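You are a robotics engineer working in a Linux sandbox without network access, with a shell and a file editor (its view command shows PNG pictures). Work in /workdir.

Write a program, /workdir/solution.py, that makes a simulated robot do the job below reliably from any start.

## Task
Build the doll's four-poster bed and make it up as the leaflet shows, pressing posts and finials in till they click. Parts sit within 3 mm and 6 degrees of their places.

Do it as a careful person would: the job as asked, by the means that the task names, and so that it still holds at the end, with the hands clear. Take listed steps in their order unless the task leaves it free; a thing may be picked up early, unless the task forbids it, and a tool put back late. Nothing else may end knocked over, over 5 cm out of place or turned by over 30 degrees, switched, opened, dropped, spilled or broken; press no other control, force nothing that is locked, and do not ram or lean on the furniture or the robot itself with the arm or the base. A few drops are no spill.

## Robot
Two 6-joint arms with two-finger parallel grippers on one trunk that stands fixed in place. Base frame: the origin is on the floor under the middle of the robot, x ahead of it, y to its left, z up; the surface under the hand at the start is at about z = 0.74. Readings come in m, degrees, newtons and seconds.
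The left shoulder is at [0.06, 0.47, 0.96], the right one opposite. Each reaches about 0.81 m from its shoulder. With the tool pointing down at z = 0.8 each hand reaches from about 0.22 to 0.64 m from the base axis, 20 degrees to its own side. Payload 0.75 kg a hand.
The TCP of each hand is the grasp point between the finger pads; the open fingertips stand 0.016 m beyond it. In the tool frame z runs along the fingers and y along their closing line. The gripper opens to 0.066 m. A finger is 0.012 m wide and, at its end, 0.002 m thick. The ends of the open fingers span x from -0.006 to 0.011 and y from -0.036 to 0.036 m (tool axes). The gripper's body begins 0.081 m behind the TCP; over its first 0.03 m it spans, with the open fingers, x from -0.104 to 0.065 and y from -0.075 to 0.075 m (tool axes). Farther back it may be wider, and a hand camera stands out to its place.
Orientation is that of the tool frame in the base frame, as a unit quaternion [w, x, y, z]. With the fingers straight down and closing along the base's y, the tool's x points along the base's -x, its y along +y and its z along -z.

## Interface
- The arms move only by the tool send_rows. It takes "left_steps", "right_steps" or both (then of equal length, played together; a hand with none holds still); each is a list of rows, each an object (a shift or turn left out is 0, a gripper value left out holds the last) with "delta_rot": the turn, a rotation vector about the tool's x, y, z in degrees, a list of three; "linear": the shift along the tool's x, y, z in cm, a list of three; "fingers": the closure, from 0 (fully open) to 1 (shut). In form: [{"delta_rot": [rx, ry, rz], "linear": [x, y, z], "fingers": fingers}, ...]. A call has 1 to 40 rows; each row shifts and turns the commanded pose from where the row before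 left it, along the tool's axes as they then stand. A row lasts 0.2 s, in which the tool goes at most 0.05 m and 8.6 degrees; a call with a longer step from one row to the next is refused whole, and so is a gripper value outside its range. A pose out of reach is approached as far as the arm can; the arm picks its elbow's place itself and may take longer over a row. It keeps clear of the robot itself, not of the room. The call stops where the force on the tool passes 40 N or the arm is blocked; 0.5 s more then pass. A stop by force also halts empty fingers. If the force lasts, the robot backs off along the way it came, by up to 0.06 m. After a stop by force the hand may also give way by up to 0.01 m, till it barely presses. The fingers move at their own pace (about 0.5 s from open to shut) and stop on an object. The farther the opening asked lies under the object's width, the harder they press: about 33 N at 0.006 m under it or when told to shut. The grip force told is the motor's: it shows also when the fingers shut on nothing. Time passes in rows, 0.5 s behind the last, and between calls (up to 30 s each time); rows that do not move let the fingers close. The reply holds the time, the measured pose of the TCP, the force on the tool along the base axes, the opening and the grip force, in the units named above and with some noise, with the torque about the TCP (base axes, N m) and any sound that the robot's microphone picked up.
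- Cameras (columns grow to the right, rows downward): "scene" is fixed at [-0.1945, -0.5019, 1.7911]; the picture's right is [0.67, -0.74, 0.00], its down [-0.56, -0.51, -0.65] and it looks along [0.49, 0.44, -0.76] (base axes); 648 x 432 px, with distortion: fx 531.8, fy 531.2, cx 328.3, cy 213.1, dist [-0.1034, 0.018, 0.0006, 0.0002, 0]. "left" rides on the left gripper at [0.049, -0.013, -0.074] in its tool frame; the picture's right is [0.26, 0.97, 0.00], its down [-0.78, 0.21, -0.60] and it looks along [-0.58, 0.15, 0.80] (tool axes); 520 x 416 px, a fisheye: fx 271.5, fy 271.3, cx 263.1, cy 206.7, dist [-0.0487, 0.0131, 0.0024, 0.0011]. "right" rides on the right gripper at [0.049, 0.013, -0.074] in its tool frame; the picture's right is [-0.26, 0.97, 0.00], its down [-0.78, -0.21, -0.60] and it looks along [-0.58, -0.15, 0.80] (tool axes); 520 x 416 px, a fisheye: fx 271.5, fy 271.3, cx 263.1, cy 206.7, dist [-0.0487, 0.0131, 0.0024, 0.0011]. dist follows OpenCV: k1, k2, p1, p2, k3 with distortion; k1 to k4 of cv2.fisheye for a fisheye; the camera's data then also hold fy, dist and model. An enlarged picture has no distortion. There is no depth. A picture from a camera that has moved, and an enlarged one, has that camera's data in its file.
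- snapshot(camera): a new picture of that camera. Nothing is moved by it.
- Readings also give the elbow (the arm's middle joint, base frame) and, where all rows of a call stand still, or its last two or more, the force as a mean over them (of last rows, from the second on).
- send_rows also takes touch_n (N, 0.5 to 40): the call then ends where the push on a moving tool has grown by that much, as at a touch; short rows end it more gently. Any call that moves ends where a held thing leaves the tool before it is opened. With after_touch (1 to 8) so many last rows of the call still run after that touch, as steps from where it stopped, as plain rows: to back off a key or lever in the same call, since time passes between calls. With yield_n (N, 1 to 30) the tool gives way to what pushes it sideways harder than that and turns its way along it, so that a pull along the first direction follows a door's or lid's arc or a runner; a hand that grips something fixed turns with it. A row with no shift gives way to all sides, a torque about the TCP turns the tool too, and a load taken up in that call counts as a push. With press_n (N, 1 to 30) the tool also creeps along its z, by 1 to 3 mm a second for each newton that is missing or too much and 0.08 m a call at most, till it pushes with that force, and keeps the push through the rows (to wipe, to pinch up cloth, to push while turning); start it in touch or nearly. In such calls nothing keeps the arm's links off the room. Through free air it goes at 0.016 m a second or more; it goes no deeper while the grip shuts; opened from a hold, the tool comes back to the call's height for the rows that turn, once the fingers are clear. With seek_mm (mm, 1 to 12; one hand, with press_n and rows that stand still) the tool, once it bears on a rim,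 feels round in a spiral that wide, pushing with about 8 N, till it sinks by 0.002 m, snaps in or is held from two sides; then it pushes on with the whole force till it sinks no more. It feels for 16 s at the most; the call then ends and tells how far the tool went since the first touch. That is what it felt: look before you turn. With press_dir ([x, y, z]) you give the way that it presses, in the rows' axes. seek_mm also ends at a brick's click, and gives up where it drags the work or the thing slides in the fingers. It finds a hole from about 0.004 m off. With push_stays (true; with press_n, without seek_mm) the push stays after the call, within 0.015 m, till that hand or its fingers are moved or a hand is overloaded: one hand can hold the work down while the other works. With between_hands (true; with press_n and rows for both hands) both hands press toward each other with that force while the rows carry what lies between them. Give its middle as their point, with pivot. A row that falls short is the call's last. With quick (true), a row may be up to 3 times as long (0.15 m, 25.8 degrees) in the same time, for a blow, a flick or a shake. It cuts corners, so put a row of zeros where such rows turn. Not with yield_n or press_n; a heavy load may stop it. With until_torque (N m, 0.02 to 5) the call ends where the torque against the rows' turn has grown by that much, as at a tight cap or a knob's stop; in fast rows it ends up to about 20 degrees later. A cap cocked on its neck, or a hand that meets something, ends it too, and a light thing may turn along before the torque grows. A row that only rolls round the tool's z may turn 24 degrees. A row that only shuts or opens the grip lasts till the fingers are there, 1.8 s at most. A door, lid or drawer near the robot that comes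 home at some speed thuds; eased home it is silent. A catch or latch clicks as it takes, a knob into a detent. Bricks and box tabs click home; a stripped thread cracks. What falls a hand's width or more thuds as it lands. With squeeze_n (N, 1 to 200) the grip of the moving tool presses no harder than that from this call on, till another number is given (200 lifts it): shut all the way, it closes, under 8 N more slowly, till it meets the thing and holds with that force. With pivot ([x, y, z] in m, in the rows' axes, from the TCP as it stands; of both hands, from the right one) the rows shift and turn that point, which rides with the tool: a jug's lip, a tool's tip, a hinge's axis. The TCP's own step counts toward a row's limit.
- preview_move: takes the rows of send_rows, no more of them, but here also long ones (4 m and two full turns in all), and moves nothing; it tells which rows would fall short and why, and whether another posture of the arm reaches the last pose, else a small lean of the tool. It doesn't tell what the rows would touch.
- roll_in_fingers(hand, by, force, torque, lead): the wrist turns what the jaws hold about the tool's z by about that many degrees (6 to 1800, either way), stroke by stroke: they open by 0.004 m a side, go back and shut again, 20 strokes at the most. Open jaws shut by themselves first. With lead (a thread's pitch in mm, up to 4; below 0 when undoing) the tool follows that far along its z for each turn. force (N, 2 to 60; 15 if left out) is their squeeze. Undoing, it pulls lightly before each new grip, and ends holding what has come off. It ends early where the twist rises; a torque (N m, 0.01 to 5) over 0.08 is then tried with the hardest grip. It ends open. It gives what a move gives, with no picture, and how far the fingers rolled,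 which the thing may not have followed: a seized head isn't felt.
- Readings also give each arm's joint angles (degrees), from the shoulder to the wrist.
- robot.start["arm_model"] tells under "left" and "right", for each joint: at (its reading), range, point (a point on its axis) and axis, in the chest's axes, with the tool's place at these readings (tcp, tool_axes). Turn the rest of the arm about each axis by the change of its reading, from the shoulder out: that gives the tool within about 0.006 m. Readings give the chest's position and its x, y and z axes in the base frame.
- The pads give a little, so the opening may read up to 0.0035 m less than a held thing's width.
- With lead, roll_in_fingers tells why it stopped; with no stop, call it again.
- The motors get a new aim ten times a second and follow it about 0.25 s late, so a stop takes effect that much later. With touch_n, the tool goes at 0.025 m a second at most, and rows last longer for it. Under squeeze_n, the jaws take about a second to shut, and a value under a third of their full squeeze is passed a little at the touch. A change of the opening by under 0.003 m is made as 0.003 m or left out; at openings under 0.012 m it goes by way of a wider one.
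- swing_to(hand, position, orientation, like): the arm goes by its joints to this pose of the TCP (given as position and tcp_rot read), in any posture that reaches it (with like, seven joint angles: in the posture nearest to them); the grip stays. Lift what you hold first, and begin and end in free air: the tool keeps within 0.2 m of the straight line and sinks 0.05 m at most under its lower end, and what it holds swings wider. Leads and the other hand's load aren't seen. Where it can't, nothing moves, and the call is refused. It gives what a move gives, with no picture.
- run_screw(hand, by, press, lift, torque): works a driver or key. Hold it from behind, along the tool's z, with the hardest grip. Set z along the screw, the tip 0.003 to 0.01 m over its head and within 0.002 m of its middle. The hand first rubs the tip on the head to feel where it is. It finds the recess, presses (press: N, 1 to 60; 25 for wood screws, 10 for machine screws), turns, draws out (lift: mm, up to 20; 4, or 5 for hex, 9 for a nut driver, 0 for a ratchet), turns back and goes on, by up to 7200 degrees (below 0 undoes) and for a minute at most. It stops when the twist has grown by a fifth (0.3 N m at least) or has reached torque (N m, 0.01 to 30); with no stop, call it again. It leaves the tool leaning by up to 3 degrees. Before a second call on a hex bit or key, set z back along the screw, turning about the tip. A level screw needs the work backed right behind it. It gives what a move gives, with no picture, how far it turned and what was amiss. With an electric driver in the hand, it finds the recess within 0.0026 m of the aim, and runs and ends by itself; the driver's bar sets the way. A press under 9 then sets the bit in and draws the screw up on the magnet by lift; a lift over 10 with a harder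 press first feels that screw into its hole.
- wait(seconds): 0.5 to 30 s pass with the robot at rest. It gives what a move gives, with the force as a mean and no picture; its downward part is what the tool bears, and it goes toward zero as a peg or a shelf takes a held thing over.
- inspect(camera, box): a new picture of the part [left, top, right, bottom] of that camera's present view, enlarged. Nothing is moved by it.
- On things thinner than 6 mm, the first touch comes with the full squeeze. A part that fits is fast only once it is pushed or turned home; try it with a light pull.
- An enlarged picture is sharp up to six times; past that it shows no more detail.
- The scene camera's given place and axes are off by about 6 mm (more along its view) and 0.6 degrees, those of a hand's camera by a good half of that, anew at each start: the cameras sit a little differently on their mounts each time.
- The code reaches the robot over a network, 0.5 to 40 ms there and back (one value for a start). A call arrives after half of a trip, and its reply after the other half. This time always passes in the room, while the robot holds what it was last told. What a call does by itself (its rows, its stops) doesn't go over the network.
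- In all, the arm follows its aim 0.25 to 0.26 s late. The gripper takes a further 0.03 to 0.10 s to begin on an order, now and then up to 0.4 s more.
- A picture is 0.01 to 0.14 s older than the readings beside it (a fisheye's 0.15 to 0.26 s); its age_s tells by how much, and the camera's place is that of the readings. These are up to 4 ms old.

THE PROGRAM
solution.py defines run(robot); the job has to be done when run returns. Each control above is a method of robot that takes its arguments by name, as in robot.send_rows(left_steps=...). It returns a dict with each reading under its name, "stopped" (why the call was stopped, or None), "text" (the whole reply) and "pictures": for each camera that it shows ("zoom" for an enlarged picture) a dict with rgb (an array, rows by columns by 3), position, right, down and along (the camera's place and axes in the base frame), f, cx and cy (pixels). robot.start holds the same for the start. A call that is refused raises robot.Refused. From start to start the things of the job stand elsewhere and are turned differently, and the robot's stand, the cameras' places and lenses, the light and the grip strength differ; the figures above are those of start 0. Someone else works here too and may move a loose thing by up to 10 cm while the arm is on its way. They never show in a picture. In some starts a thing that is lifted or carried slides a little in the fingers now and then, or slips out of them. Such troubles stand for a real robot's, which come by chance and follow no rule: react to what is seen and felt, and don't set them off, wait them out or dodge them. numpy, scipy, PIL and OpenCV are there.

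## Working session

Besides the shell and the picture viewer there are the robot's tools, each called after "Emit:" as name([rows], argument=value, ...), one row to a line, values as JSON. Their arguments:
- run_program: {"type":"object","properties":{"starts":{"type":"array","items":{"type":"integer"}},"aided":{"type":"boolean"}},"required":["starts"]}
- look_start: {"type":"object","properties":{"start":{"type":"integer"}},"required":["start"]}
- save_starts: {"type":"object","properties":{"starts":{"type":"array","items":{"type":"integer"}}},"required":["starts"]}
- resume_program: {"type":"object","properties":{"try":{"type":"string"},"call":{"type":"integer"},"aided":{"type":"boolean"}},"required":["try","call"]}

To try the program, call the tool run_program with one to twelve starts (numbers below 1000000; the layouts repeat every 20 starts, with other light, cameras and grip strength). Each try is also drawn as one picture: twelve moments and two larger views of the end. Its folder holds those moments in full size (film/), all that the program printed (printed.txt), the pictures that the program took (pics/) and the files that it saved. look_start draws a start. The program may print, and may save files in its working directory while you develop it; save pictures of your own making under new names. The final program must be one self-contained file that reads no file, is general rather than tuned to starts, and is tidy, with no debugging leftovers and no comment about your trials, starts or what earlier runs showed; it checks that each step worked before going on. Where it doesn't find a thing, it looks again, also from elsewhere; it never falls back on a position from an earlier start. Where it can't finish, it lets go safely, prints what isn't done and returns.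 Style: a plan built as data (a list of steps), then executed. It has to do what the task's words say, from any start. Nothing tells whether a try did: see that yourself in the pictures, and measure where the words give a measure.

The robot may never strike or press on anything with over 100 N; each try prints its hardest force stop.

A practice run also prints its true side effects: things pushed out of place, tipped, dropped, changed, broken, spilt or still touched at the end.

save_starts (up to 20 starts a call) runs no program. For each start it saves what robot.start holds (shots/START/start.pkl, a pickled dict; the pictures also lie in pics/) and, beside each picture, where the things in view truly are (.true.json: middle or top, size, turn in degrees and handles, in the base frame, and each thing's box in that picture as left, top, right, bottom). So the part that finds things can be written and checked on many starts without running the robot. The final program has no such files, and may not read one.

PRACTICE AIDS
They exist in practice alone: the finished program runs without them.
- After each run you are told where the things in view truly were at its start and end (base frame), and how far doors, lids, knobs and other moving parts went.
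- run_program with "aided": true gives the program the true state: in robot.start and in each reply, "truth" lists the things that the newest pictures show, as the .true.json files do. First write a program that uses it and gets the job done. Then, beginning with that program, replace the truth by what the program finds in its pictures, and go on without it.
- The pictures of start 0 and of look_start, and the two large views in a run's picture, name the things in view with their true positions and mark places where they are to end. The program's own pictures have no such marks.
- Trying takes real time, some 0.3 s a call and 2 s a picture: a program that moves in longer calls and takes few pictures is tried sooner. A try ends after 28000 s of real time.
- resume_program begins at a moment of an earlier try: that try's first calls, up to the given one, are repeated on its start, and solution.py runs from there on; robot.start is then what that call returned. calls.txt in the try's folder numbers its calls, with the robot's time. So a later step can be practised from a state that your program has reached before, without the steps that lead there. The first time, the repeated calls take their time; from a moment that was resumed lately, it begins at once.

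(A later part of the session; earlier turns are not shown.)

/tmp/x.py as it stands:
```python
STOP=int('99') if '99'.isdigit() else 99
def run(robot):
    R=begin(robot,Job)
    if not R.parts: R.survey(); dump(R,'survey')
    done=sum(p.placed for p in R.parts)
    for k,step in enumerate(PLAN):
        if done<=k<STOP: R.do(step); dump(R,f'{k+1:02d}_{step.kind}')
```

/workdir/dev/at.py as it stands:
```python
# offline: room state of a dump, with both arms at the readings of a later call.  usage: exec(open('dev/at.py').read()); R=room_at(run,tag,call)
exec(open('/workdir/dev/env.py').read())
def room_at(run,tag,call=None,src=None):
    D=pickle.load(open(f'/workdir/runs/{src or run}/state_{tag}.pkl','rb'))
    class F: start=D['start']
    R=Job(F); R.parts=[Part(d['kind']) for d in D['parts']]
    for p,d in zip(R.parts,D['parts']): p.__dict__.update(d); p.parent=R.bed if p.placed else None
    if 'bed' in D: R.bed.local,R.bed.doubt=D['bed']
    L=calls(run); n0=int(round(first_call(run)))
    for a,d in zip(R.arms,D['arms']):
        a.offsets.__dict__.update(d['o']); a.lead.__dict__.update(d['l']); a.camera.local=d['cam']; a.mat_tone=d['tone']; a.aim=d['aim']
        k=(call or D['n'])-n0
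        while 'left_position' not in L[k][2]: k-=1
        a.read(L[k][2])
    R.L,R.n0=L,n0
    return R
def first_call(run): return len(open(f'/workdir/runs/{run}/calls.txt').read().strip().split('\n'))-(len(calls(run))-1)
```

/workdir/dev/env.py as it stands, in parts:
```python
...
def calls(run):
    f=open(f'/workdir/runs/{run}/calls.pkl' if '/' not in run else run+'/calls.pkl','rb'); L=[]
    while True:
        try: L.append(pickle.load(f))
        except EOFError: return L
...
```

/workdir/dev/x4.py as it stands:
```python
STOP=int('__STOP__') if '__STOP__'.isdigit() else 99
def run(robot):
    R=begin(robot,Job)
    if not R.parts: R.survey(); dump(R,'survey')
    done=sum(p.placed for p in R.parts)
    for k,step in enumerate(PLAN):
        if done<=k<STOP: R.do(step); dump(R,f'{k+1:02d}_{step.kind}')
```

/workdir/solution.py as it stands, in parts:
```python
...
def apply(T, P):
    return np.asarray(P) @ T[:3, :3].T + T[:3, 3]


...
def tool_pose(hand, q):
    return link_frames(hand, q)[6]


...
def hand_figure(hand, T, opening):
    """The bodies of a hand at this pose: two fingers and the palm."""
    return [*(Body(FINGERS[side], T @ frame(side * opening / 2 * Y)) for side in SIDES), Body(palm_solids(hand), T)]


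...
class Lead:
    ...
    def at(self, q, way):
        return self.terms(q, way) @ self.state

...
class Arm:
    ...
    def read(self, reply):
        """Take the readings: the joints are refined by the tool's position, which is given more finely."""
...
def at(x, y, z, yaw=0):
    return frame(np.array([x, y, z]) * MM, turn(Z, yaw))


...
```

```bash
cd /workdir; cut -c1-215 runs/028_start41/printed.txt | grep -v '^  File\|^    ' | head -90
```

```text
resuming /workdir/runs/027_start41/state_09_post.pkl 0.001
[507 802] examined 0.74 post@[  94.8 -338.9   58.9] yaw-0.0 tilt0.2 (true [  95 -339   59] 0 0)
[507 802] plan right 0.65 True 50 50
[511 810] seen 0.29 post@[  94.8 -338.9   59. ] yaw105.1 tilt0.2 (true [  95 -339   59] 0 0)
[514 813] seen 0.25 post@[  94.9 -339.    59.1] yaw104.9 tilt0.2 (true [  95 -339   59] 0 0)
[516 816] gripped 0.3mm 9.5mm 10.0mm
[519 818] in hand 0.26 post@[  94.9 -339.1   85.2] yaw105.2 tilt0.9 (true [  95 -339   83] 0 0) bed@[53.9  0.  25. ] yaw0.6 tilt0.0 (true [55  0 25] 0 0)
[527 852] in hand 0.80 post@[ 37.8  65.5 117.7] yaw29.8 tilt1.0 (true [ 39  65 117] -75 1) bed@[54.1  0.3 25. ] yaw0.3 tilt0.0 (true [55  0 25] 0 0)
[528 855] brought [-1.   0.6  0.6] [ 0.51  0.28 -0.05] [-0.7  0.5  0.4]
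[537 862] align 0.50 [-1.   1.6 -0.1] [ 0.35 -0.58  0.23] changed [-0.2  0.1 -0.2] [-0.2  -0.13  0.13] post@[ 37.2  69.5 110.7] yaw30.5 tilt0.7 (true [ 39  69 110] -74 0) bed@[54.1  0.3 25. ] yaw0.3 tilt0.0 (true [5
[543 870] settled 1.6mm [-1.5 -0.4  0.5] [ 0.47  0.09 -0.46]
[544 872] brought [-0.4  0.4  0.2] [ 0.28  0.02 -0.29] [-3.  -4.2  0.2]
[547 872] entered? 0.55 [ 0.1  0.4 -4.9] [ 0.23 -0.16 -0.08] post@[ 38.6  68.7 103.8] yaw30.2 tilt0.3 (true [ 40  68 104] -75 1) bed@[54.1  0.6 25. ] yaw0.3 tilt0.0 (true [55  0 25] 0 0)
[548 876] brought [0.9 1.7 3.4] [ 0.69 -0.23 -0.08] [-0.1  0.6  3.3]
[558 885] capped 0.7mm 4.7mm 0.54 post@[38.9 68.2 98.9] yaw30.0 tilt0.7 (true [40 68 99] -71 1)
[559 890] pressed 6 [ 0.5 -2.   2.8] [ 0.47  0.05 -0.39] [-2.  -2.8  5.4] 4.7mm post@[38.9 68.2 98.9] yaw30.0 tilt0.7 (true [40 67 99] -72 2)
[560 892] pressed 10 [ 0.6 -1.2  2.7] [ 0.47 -0.11 -0.18] [1.4 1.2 9.4] 4.7mm post@[38.9 68.2 98.9] yaw30.0 tilt0.7 (true [40 68 99] -72 1)
[561 893] pressed 13 [ 0.7 -1.6  2.6] [ 0.41 -0.   -0.34] [ 1.2  1.5 11.8] 4.7mm post@[38.9 68.2 98.9] yaw30.0 tilt0.7 (true [40 67 98] -72 1)
  [62 894.9] heard: snap
[562 895] pressed 16 [ 0.4 -1.1  1.4] [ 0.37  0.27 -0.25] [ 0.1  0.  15.4] 4.7mm post@[38.9 68.2 98.9] yaw30.0 tilt0.7 (true [40 68 98] -72 1)
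[568 900] check 0.73 0.70 0.10 post@[38.8 68.6 97.6] yaw30.5 tilt0.1 (true [40 68 98] -72 0) bed@[54.3  0.1 25. ] yaw0.2 tilt0.0 (true [55  0 25] 0 0)
DUMP 10_post call 568
[574 915] examined 0.59 canopy@[ -10.2 -230.     8.9] yaw0.0 tilt0.1 (true [ -10 -230    8] 0 0)
[574 915] plan right 1.17 True 20 20
[578 924] seen 0.48 canopy@[ -10.3 -230.1    8.9] yaw-180.0 tilt0.1 (true [ -10 -230    8] 0 0)
[581 926] seen 0.32 canopy@[ -10.3 -230.     8.8] yaw-180.0 tilt0.1 (true [ -10 -230    8] 0 0)
[583 929] gripped 0.9mm 2.7mm 3.8mm
[586 931] in hand 0.53 canopy@[  -8.6 -229.3   35. ] yaw179.9 tilt0.9 (true [  -8 -229   35] 0 1) bed@[54.4  0.1 25. ] yaw0.2 tilt0.0 (true [55  0 25] 0 0)
[592 943] in hand 0.59 canopy@[ 76.1  -1.1 181.8] yaw179.9 tilt0.7 (true [ 76  -1 181] 0 1) bed@[54.6  0.1 25. ] yaw0.2 tilt0.0 (true [55  0 25] 0 0)
[593 948] brought [ 0.3 -0.7  3.9] [ 0.07 -0.36 -0.16] [0.3 0.5 0.9]
[602 955] align 0.59 [-0.3 -0.9  2.3] [ 0.03  0.   -0.28] changed [ 0.1 -0.1  0.1] [-0.03 -0.02  0.02] canopy@[ 75.4  -0.7 168.8] yaw179.9 tilt0.0 (true [ 76  -1 169] 0 0) bed@[54.6  0.2 25. ] yaw0.2 tilt0.0 (true [
[603 959] settled 0.8mm [-0.2 -0.6  2.7] [-0.09  0.03  0.07]
[604 961] brought [ 0.2  0.2 -0.9] [ 0.18  0.03 -0.12] [ 0.2 -0.2  4. ]
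[607 962] entered? 0.59 [ 0.1 -0.  -6.4] [ 0.   -0.26 -0.14] canopy@[ 75.8   0.2 158.1] yaw-180.0 tilt0.3 (true [ 76   0 158] 0 0) bed@[54.8  0.2 25. ] yaw0.1 tilt0.0 (true [55  0 25] 0 0)
[608 966] brought [0.8 1.3 3.2] [ 0.54 -0.22 -0.2 ] [2.9 1.2 8.2]
[614 971] check 0.63 1.80 0.10 canopy@[ 75.9   0.7 158.2] yaw-180.0 tilt0.1 (true [ 76   1 158] 0 0) bed@[54.7  0.1 25. ] yaw0.1 tilt0.0 (true [55  0 25] 0 0)
DUMP 11_canopy call 614
[620 983] examined 0.79 finial@[ -82.7 -311.9    6.6] yaw157.7 tilt90.2 (true [ -83 -312    6] 178 90)
[620 983] plan right 1.56 True 10 80
[624 991] seen 0.58 finial@[ -82.9 -312.1    6.6] yaw-161.4 tilt90.3 (true [ -83 -312    6] 178 90)
[627 994] seen 0.58 finial@[ -82.8 -312.1    6.6] yaw-164.8 tilt90.3 (true [ -83 -312    6] 178 90)
[629 996] gripped 0.9mm 10.6mm 11.8mm
[632 999] in hand 0.59 finial@[ -84.1 -311.1   33.5] yaw-176.4 tilt92.8 (true [ -84 -311   32] 178 90) bed@[54.7  0.1 25. ] yaw0.1 tilt0.0 (true [55  0 25] 0 0)
[638 1012] in hand 0.70 finial@[113.4 -67.7 192.5] yaw76.2 tilt2.3 (true [113 -66 194] -48 3) bed@[55. -0. 25.] yaw0.0 tilt0.0 (true [55  0 25] 0 0)
[639 1015] brought [-1.8  0.9 -2.5] [-0.16 -0.03  0.22] [ 3.2  1.  -1.1]
[646 1019] align 0.55 [-0.2 -0.1 -0.6] [-0.11 -0.14  0.11] changed [ 0.  -0.2 -0.2] [0.05 0.13 0.5 ] finial@[111.7 -68.1 179.5] yaw75.1 tilt0.2 (true [112 -67 181] -50 0) bed@[54.9 -0.  25. ] yaw0.0 tilt0.0 (true [5
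[646 1019] settled 0.3mm [-0.2 -0.1  1.4] [-0.11 -0.14  0.11]
[647 1022] brought [0.2 0.  2.2] [ 0.26 -0.56 -0.06] [ 0.5 -0.7  1.1]
[650 1023] entered? 0.61 [ 0.  -0.1 -3.4] [ 0.32 -0.88  0.15] finial@[111.7 -68.  174.8] yaw75.2 tilt0.9 (true [112 -67 176] -50 1) bed@[54.9  0.1 25. ] yaw0.0 tilt0.0 (true [55  0 25] 0 0)
[651 1026] brought [0.7 0.2 2.1] [ 0.19 -0.45 -0.11] [-0.4  0.2  1.1]
[652 1027] pressed 6 [ 0.1 -0.4  0. ] [-0.03 -0.43 -0.12] [3.  1.6 5. ] 10.6mm finial@[112.5 -68.3 171. ] yaw74.9 tilt1.8 (true [113 -67 172] -50 2)
  [153 1029.1] heard: snap
[653 1029] pressed 10 [-0.5 -0.7 -1.2] [-0.23 -0.01  0.02] [1.4 0.2 8.3] 10.6mm finial@[111.8 -68.7 169.7] yaw75.1 tilt1.4 (true [112 -68 171] -50 1)
[659 1034] check 0.85 0.30 0.70 finial@[111.6 -68.7 170.9] yaw75.0 tilt0.8 (true [112 -68 171] -50 1) bed@[54.5 -0.5 25. ] yaw-0.1 tilt0.0 (true [55  0 25] 0 0)
DUMP 12_finial call 659
[665 1045] examined 0.65 finial@[ -85.4 -275.     6.5] yaw-84.4 tilt90.0 (true [ -85 -275    6] 153 90)
[665 1045] plan right 2.61 True 32 60
[669 1057] seen 0.78 finial@[ -85.6 -274.9    6.3] yaw-116.0 tilt90.1 (true [ -85 -275    6] 153 90)
[672 1060] seen 0.75 finial@[ -85.7 -274.9    6.4] yaw-115.7 tilt90.1 (true [ -85 -275    6] 153 90)
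[674 1062] gripped 0.9mm 10.4mm 11.8mm
[677 1065] in hand 0.62 finial@[ -86.2 -275.5   29.5] yaw-126.9 tilt87.7 (true [ -86 -276   29] 150 87) bed@[54.5 -0.5 25. ] yaw-0.1 tilt0.0 (true [55  0 25] 0 0)
[685 1090] in hand 0.71 finial@[113.7  65.2 185.8] yaw30.7 tilt1.2 (true [114  66 187] -35 1) bed@[55.  -0.6 25. ] yaw-0.1 tilt0.0 (true [55  0 25] 0 0)
[686 1092] brought [-0.5  1.1  1.3] [0.02 0.18 0.24] [-0.1 -0.2  0.2]
[695 1099] align 0.65 [-0.4  1.5 -1.2] [-0.27  0.6   0.59] changed [ 0.1  0.2 -0.3] [0.25 0.08 0.34] finial@[111.9  68.8 178.9] yaw30.5 tilt0.7 (true [112  69 180] -35 0) bed@[55.  -0.6 25. ] yaw-0.1 tilt0.0 (true [
[701 1106] settled 0.4mm [0.1 0.1 0.7] [-0.38  0.2   0.15]
[702 1108] brought [-0.9  1.7  3.6] [ 0.17 -0.26 -0.04] [ 0.1 -0.6  1.2]
[703 1109] brought [-0.7  0.6 -2. ] [-0.41  0.24  0.24] [-0.2 -0.9 -2.5]
[704 1110] settled 0.2mm [0.  0.2 1.5] [-0.48  0.02  0.18]
[705 1111] brought [-0.3  0.7  1.7] [ 0.07 -0.05  0.07] [ 0.9  1.8 -0.1]
[708 1112] entered? 0.66 [ 0.4 -0.2 -4.2] [-0.06  0.12 -0.04] finial@[112.2  67.6 174. ] yaw30.1 tilt0.1 (true [112  68 175] -36 1) bed@[55.  -0.4 25. ] yaw0.2 tilt0.0 (true [55  0 25] 0 0)
[709 1115] brought [0.3 0.3 3.8] [-0.01 -0.27  0.14] [0.8 1.2 1.2]
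[710 1116] pressed 6 [-0.3  0.1  0.7] [-0.22 -0.3   0.34] [-0.9  1.3  4.7] 10.3mm finial@[112.1  68.  171.7] yaw30.6 tilt0.5 (true [112  69 173] -36 1)
[711 1118] pressed 10 [-0.8 -0.1  0.6] [-0.15  0.18  0.13] [-1.3 -2.2  8.5] 10.3mm finial@[111.6  67.8 171.5] yaw30.4 tilt0.2 (true [112  68 173] -36 1)
[712 1120] pressed 13 [-0.3 -1.  -1. ] [-0.07  0.24 -0.29] [-0.3  0.3  8.4] 10.4mm finial@[112.1  66.8 169.9] yaw30.0 tilt0.2 (true [112  67 173] -36 1)
[713 1122] pressed 16 [-0.5 -0.8 -3.7] [-0.22  0.23 -0.14] [-2.2 -2.6 13.3] 10.4mm finial@[111.9  67.  167.1] yaw30.1 tilt0.3 (true [112  67 173] -36 1)
  [214 1124.3] heard: snap
[714 1124] pressed 19 [-1.8 -0.6 -4.6] [-0.35  0.53 -0.04] [ 0.7  0.9 14. ] 10.4mm finial@[110.6  67.2 166.2] yaw30.2 tilt0.6 (true [110  68 172] -36 0)
[720 1130] check 0.90 0.20 1.10 finial@[112.5  67.  170.9] yaw30.1 tilt1.1 (true [112  68 172] -36 1) bed@[55.  -0.8 25. ] yaw-0.2 tilt0.0 (true [55  0 25] 0 0)
DUMP 13_finial call 720
  [221 1140.8] left hand out of reach, approached as far as the arm can: row 29 (row 29: the arm would meet the robot's body; short by 0.007 m and 0.0 degrees)
Traceback (most recent call last):
<run_path>.Trouble: the left arm stopped: out of reach
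```

View /workdir/runs/028_start41/film.png

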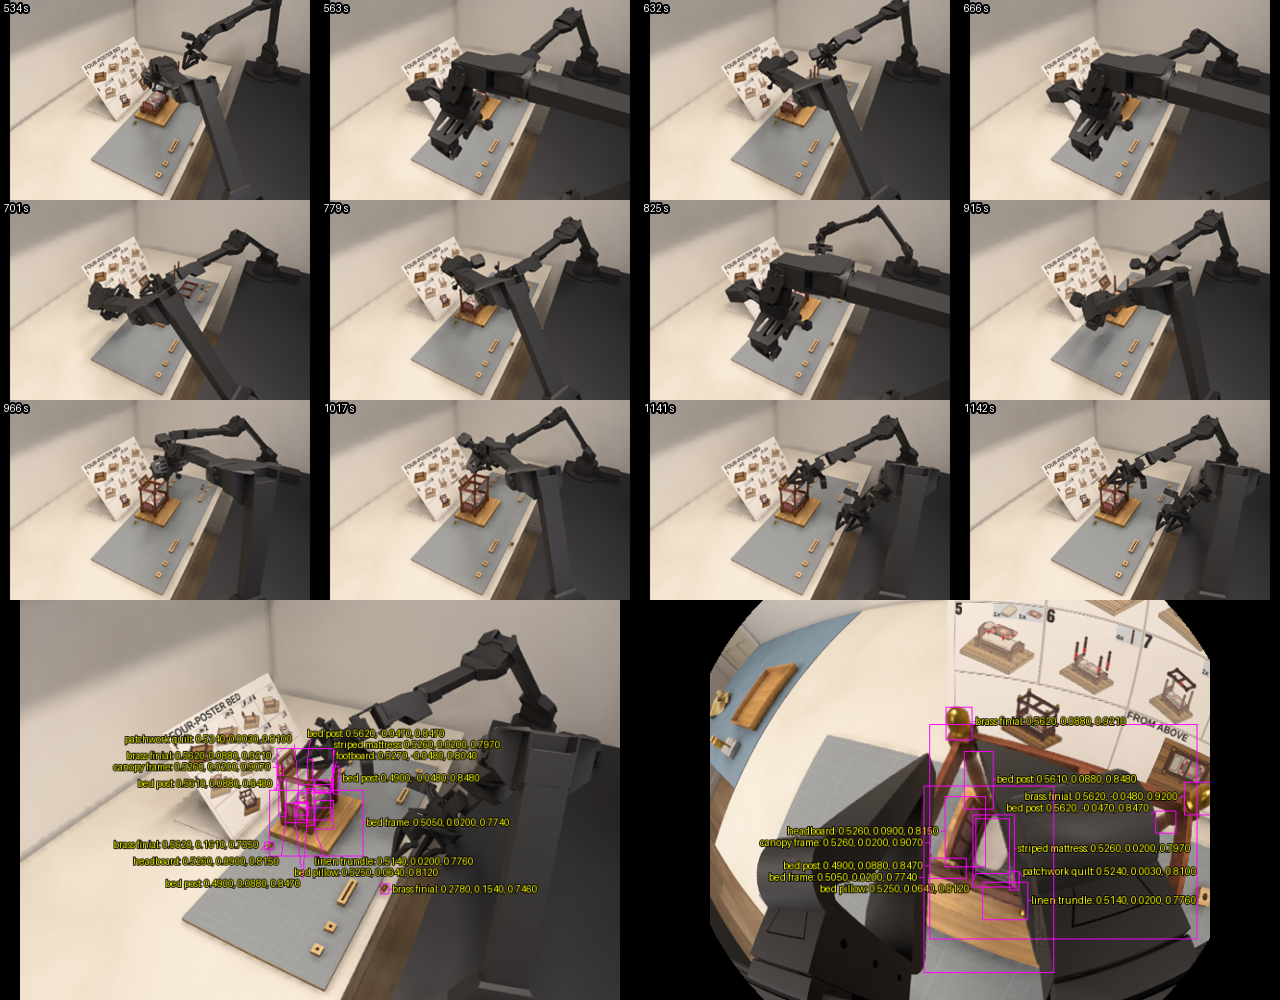

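```bash
cd /workdir; export OMP_NUM_THREADS=1 OPENBLAS_NUM_THREADS=1
ls -l --time-style=+%T runs/028_start41/fit_0507.jpg runs/028_start41/fit_0720.jpg runs/028_start41/film.png runs/028_start41/solution.py runs/027_start41/fit_0338.jpg runs/027_start41/fit_0528.jpg runs/027_start41/film.png runs/025_start41/fit_0043.jpg runs/025_start41/fit_0312.jpg
python3 - <<'E'
exec(open('/workdir/dev/at.py').read())
run='028_start41'
L=calls(run); n0=first_call(run)
for k in range(len(L)-3,len(L)):
    n,a,r=L[k]
    print(k+n0,n,[(x,len(a[x])) for x in a if 'steps' in x],r.get('left_joint angles'),r.get('left_position'),r.get('right_joint angles'),r.get('right_position'))
R=room_at(run,'13_finial',721); a=R.arms[0]
for b in hand_figure('left',tool_pose('left',a.q),.066):
    for s in b.solids:
        P=apply(b.pose,s.points); print(P.min(0),P.max(0))
seen={}
for n,a,r in L:
    for t in (r.get('truth') or []):
        if t['centre'][2]>.8 and abs(t['centre'][1]-.02)<.08: seen[(t['name'],round(t['centre'][0],1),round(t['centre'][1],1))]=(t['centre'],t['foot_top_z'],t['size'])
for k,v in seen.items(): print(k,v)
for k in range(528-n0,545-n0):
    n,a,r=L[k]
    if 'right_position' in r: print(k+n0,n,[(np.round(x['linear'],2),np.round(x['delta_rot'],1)) for x in a.get('right_steps',[]) if x][:2],r.get('right_joint angles'),r.get('right_position'))
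E
```

```text
-rw-r--r-- 1 agent agent  122581 12:02:35 runs/025_start41/fit_0043.jpg
-rw-r--r-- 1 agent agent  137522 12:26:45 runs/025_start41/fit_0312.jpg
-rw-r--r-- 1 agent agent 1249899 00:00:00 runs/027_start41/film.png
-rw-r--r-- 1 agent agent  124161 13:10:34 runs/027_start41/fit_0338.jpg
-rw-r--r-- 1 agent agent  161922 13:27:55 runs/027_start41/fit_0528.jpg
-rw-r--r-- 1 agent agent 1307904 00:00:00 runs/028_start41/film.png
-rw-r--r-- 1 agent agent   99930 13:41:50 runs/028_start41/fit_0507.jpg
-rw-r--r-- 1 agent agent  127559 13:59:27 runs/028_start41/fit_0720.jpg
-rw-r--r-- 1 agent agent   98420 13:30:52 runs/028_start41/solution.py
720 inspect [] None None None None
721 send_rows [('left_steps', 31)] [76.8, 28.4, 0.0, 102.6, -33.1, 64.7, 51.9] [0.2441, 0.1163, 0.8282] [55.5, 45.3, 0.0, 59.5, -49.5, 27.1, -124.2] [0.5142, 0.0694, 0.9498]
722 swing_to [] [76.8, 28.6, 0.0, 102.6, -32.7, 64.8, 51.9] [0.2429, 0.1171, 0.827] [55.5, 45.3, 0.0, 59.6, -49.5, 27.1, -124.2] [0.5141, 0.0694, 0.9499]
[0.189  0.0606 0.7959] [0.2336 0.1055 0.8352]
[0.1592 0.039  0.8222] [0.2227 0.0963 0.8792]
[0.2412 0.1201 0.8303] [0.275  0.1557 0.882 ]
[0.2168 0.1047 0.869 ] [0.2751 0.1603 0.9309]
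[0.1353 0.0173 0.8504] [0.2731 0.164  0.9602]
[0.1546 0.0358 0.8747] [0.2567 0.1404 0.9392]
[0.107  0.0018 0.8938] [0.2484 0.1327 1.0358]
[ 0.193  -0.0197  0.9044] [0.2942 0.0765 0.9735]
[0.1433 0.0864 0.8633] [0.1938 0.144  0.9077]
('headboard', 0.5, 0.1) ([0.526, 0.09, 0.815], [0.787, 0.843], [0.054, 0.004, 0.056])
('footboard', 0.5, -0.0) ([0.527, -0.048, 0.804], [0.787, 0.821], [0.054, 0.004, 0.034])
('patchwork quilt', 0.5, 0.0) ([0.524, 0.003, 0.81], [0.806, 0.815], [0.082, 0.056, 0.009])
('bed pillow', 0.5, 0.1) ([0.525, 0.064, 0.812], [0.806, 0.818], [0.026, 0.044, 0.012])
('bed post', 0.6, -0.0) ([0.562, -0.047, 0.847], [0.788, 0.905], [0.013, 0.013, 0.117])
('bed post', 0.6, 0.1) ([0.561, 0.088, 0.848], [0.789, 0.906], [0.013, 0.013, 0.117])
('bed post', 0.5, -0.0) ([0.49, -0.048, 0.848], [0.789, 0.906], [0.013, 0.013, 0.117])
('bed leaflet', 0.7, -0.0) ([0.748, -0.027, 0.873], [0.74, 1.005], [0.42, 0.193, 0.265])
('bed post', 0.5, 0.1) ([0.49, 0.088, 0.847], [0.788, 0.905], [0.013, 0.013, 0.117])
('canopy frame', 0.5, 0.0) ([0.526, 0.02, 0.907], [0.897, 0.917], [0.149, 0.085, 0.017])
('brass finial', 0.6, -0.0) ([0.562, -0.048, 0.92], [0.907, 0.933], [0.012, 0.012, 0.026])
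('brass finial', 0.5, 0.0) ([0.535, 0.039, 0.967], [0.952, 0.981], [0.012, 0.012, 0.026])
('brass finial', 0.6, 0.1) ([0.562, 0.088, 0.921], [0.908, 0.935], [0.012, 0.012, 0.026])
528 send_rows [(array([-0.6 , -0.31,  0.25]), array([0.1, 0.2, 0.1])), (array([-0.26, -0.41,  0.16]), array([ 0.4,  0.5, -0.3]))] [58.9, 49.4, 0.0, 57.7, -40.3, 31.6, -128.1] [0.4763, 0.088, 0.8962]
529 send_rows [(array([ 0.61,  0.16, -0.03]), array([ 0.3,  0.7, -0.5]))] [58.9, 49.6, 0.0, 57.6, -40.6, 31.5, -128.2] [0.4764, 0.0879, 0.8946]
530 send_rows [(array([ 0.52,  0.41, -0.37]), array([-0.2,  0.4,  1.2]))] [58.9, 49.6, 0.0, 57.6, -40.7, 31.5, -127.7] [0.4766, 0.0878, 0.8947]
531 send_rows [(array([-0.01,  0.06,  0.01]), array([-0.1, -0. ,  0.4]))] [58.9, 49.6, 0.0, 57.6, -41.2, 31.3, -126.5] [0.4771, 0.0882, 0.8957]
532 send_rows [(array([ 0.38, -0.29, -0.55]), array([ 0.3,  0.5, -0.4]))] [58.9, 49.6, 0.0, 58.0, -41.4, 31.2, -126.9] [0.4769, 0.0873, 0.8931]
533 send_rows [(array([ 0.  , -0.32, -0.17]), array([ 0.2,  0.2, -0. ]))] [59.0, 49.5, 0.0, 58.1, -41.6, 31.2, -126.7] [0.4759, 0.0872, 0.8932]
534 send_rows [(array([-0.52, -0.07,  0.48]), array([-0.2, -0.2, -0.8]))] [59.1, 49.5, 0.0, 58.2, -42.2, 30.9, -126.5] [0.4751, 0.0887, 0.8945]
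535 wait [] [59.1, 49.5, 0.0, 58.2, -42.1, 30.9, -126.6] [0.475, 0.0888, 0.8945]
538 send_rows [(array([ 0.63,  0.72, -0.32]), array([-0.3,  0.3,  1. ]))] [59.1, 49.4, 0.0, 58.2, -41.7, 31.1, -126.6] [0.4747, 0.0886, 0.8941]
539 send_rows [(array([-0.52,  0.05,  0.52]), array([-0.2, -0.6,  0.3]))] [59.0, 49.4, 0.0, 58.2, -41.8, 30.9, -126.1] [0.4758, 0.0882, 0.8946]
540 send_rows [(array([-0.3 ,  0.03,  0.08]), array([-0. , -0.2, -0.5]))] [59.0, 49.4, 0.0, 58.2, -41.8, 31.0, -126.3] [0.476, 0.088, 0.8946]
541 send_rows [(array([ 0.01,  0.02, -0.  ]), array([-0.1, -0. , -0.1]))] [58.9, 49.4, 0.0, 58.2, -41.8, 31.0, -126.3] [0.476, 0.0879, 0.8945]
542 send_rows [(array([-0.02,  0.  ,  0.  ]), array([ 0. , -0.1,  0.1]))] [58.9, 49.4, 0.0, 58.2, -41.8, 31.0, -126.3] [0.4761, 0.0878, 0.8944]
543 send_rows [(array([ 0.84,  0.01, -0.57]), array([0.2, 0.7, 0.8]))] [58.9, 49.4, 0.0, 58.3, -41.5, 31.3, -126.4] [0.4755, 0.0867, 0.8932]
544 send_rows [(array([-1.35, -0.38,  0.98]), array([-0.1, -1.1, -0.8])), (array([-0.04,  0.29,  0.22]), array([-0.2, -0.1,  0.1]))] [58.9, 50.2, 0.0, 57.8, -41.8, 31.0, -126.3] [0.4765, 0.0878, 0.8874]
```

```bash
cd /workdir; ls; wc -l src/*.py dev/*.py; cat dev/b.sh dev/build.sh
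```

```text
__pycache__
dev
pics
runs
shots
solution.py
src
start0
    80 src/a_math.py
   134 src/b_solid.py
   108 src/c_model.py
   206 src/d_vision.py
   101 src/e_kin.py
   273 src/f_arm.py
   173 src/g_find.py
   237 src/h_room.py
   194 src/i_plan.py
   155 src/j_work.py
   177 src/k_job.py
    10 dev/a1.py
    12 dev/a2.py
    17 dev/at.py
    52 dev/base.py
    15 dev/col.py
    14 dev/collect.py
    24 dev/dry.py
    14 dev/edgetest.py
    44 dev/env.py
    17 dev/errfit.py
    11 dev/fin.py
    50 dev/fingfit.py
     8 dev/fits.py
    62 dev/geofit.py
    30 dev/idtest.py
    26 dev/kin0.py
    31 dev/loc.py
    14 dev/mont.py
    21 dev/partfit.py
    66 dev/partfit2.py
    27 dev/pick.py
    41 dev/plantest.py
    78 dev/rec.py
    66 dev/view0.py
    13 dev/x1.py
     8 dev/x2.py
    38 dev/x3.py
     7 dev/x4.py
    28 dev/xb.py
    13 dev/xs.py
  2695 total
#!/bin/bash
# usage: b.sh [stop step] -> dev build
cd /workdir; sed "s/__STOP__/${1:-99}/g" dev/x4.py > /tmp/x.py; dev/build.sh dev/rec.py /tmp/x.py
#!/bin/bash
# usage: build.sh [experiment files...]  -> solution.py
cd /workdir
cat src/[a-z]_*.py > solution.py
for f in "$@"; do echo >> solution.py; cat "$f" >> solution.py; done
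python3 -m py_compile solution.py && wc -l solution.py
```

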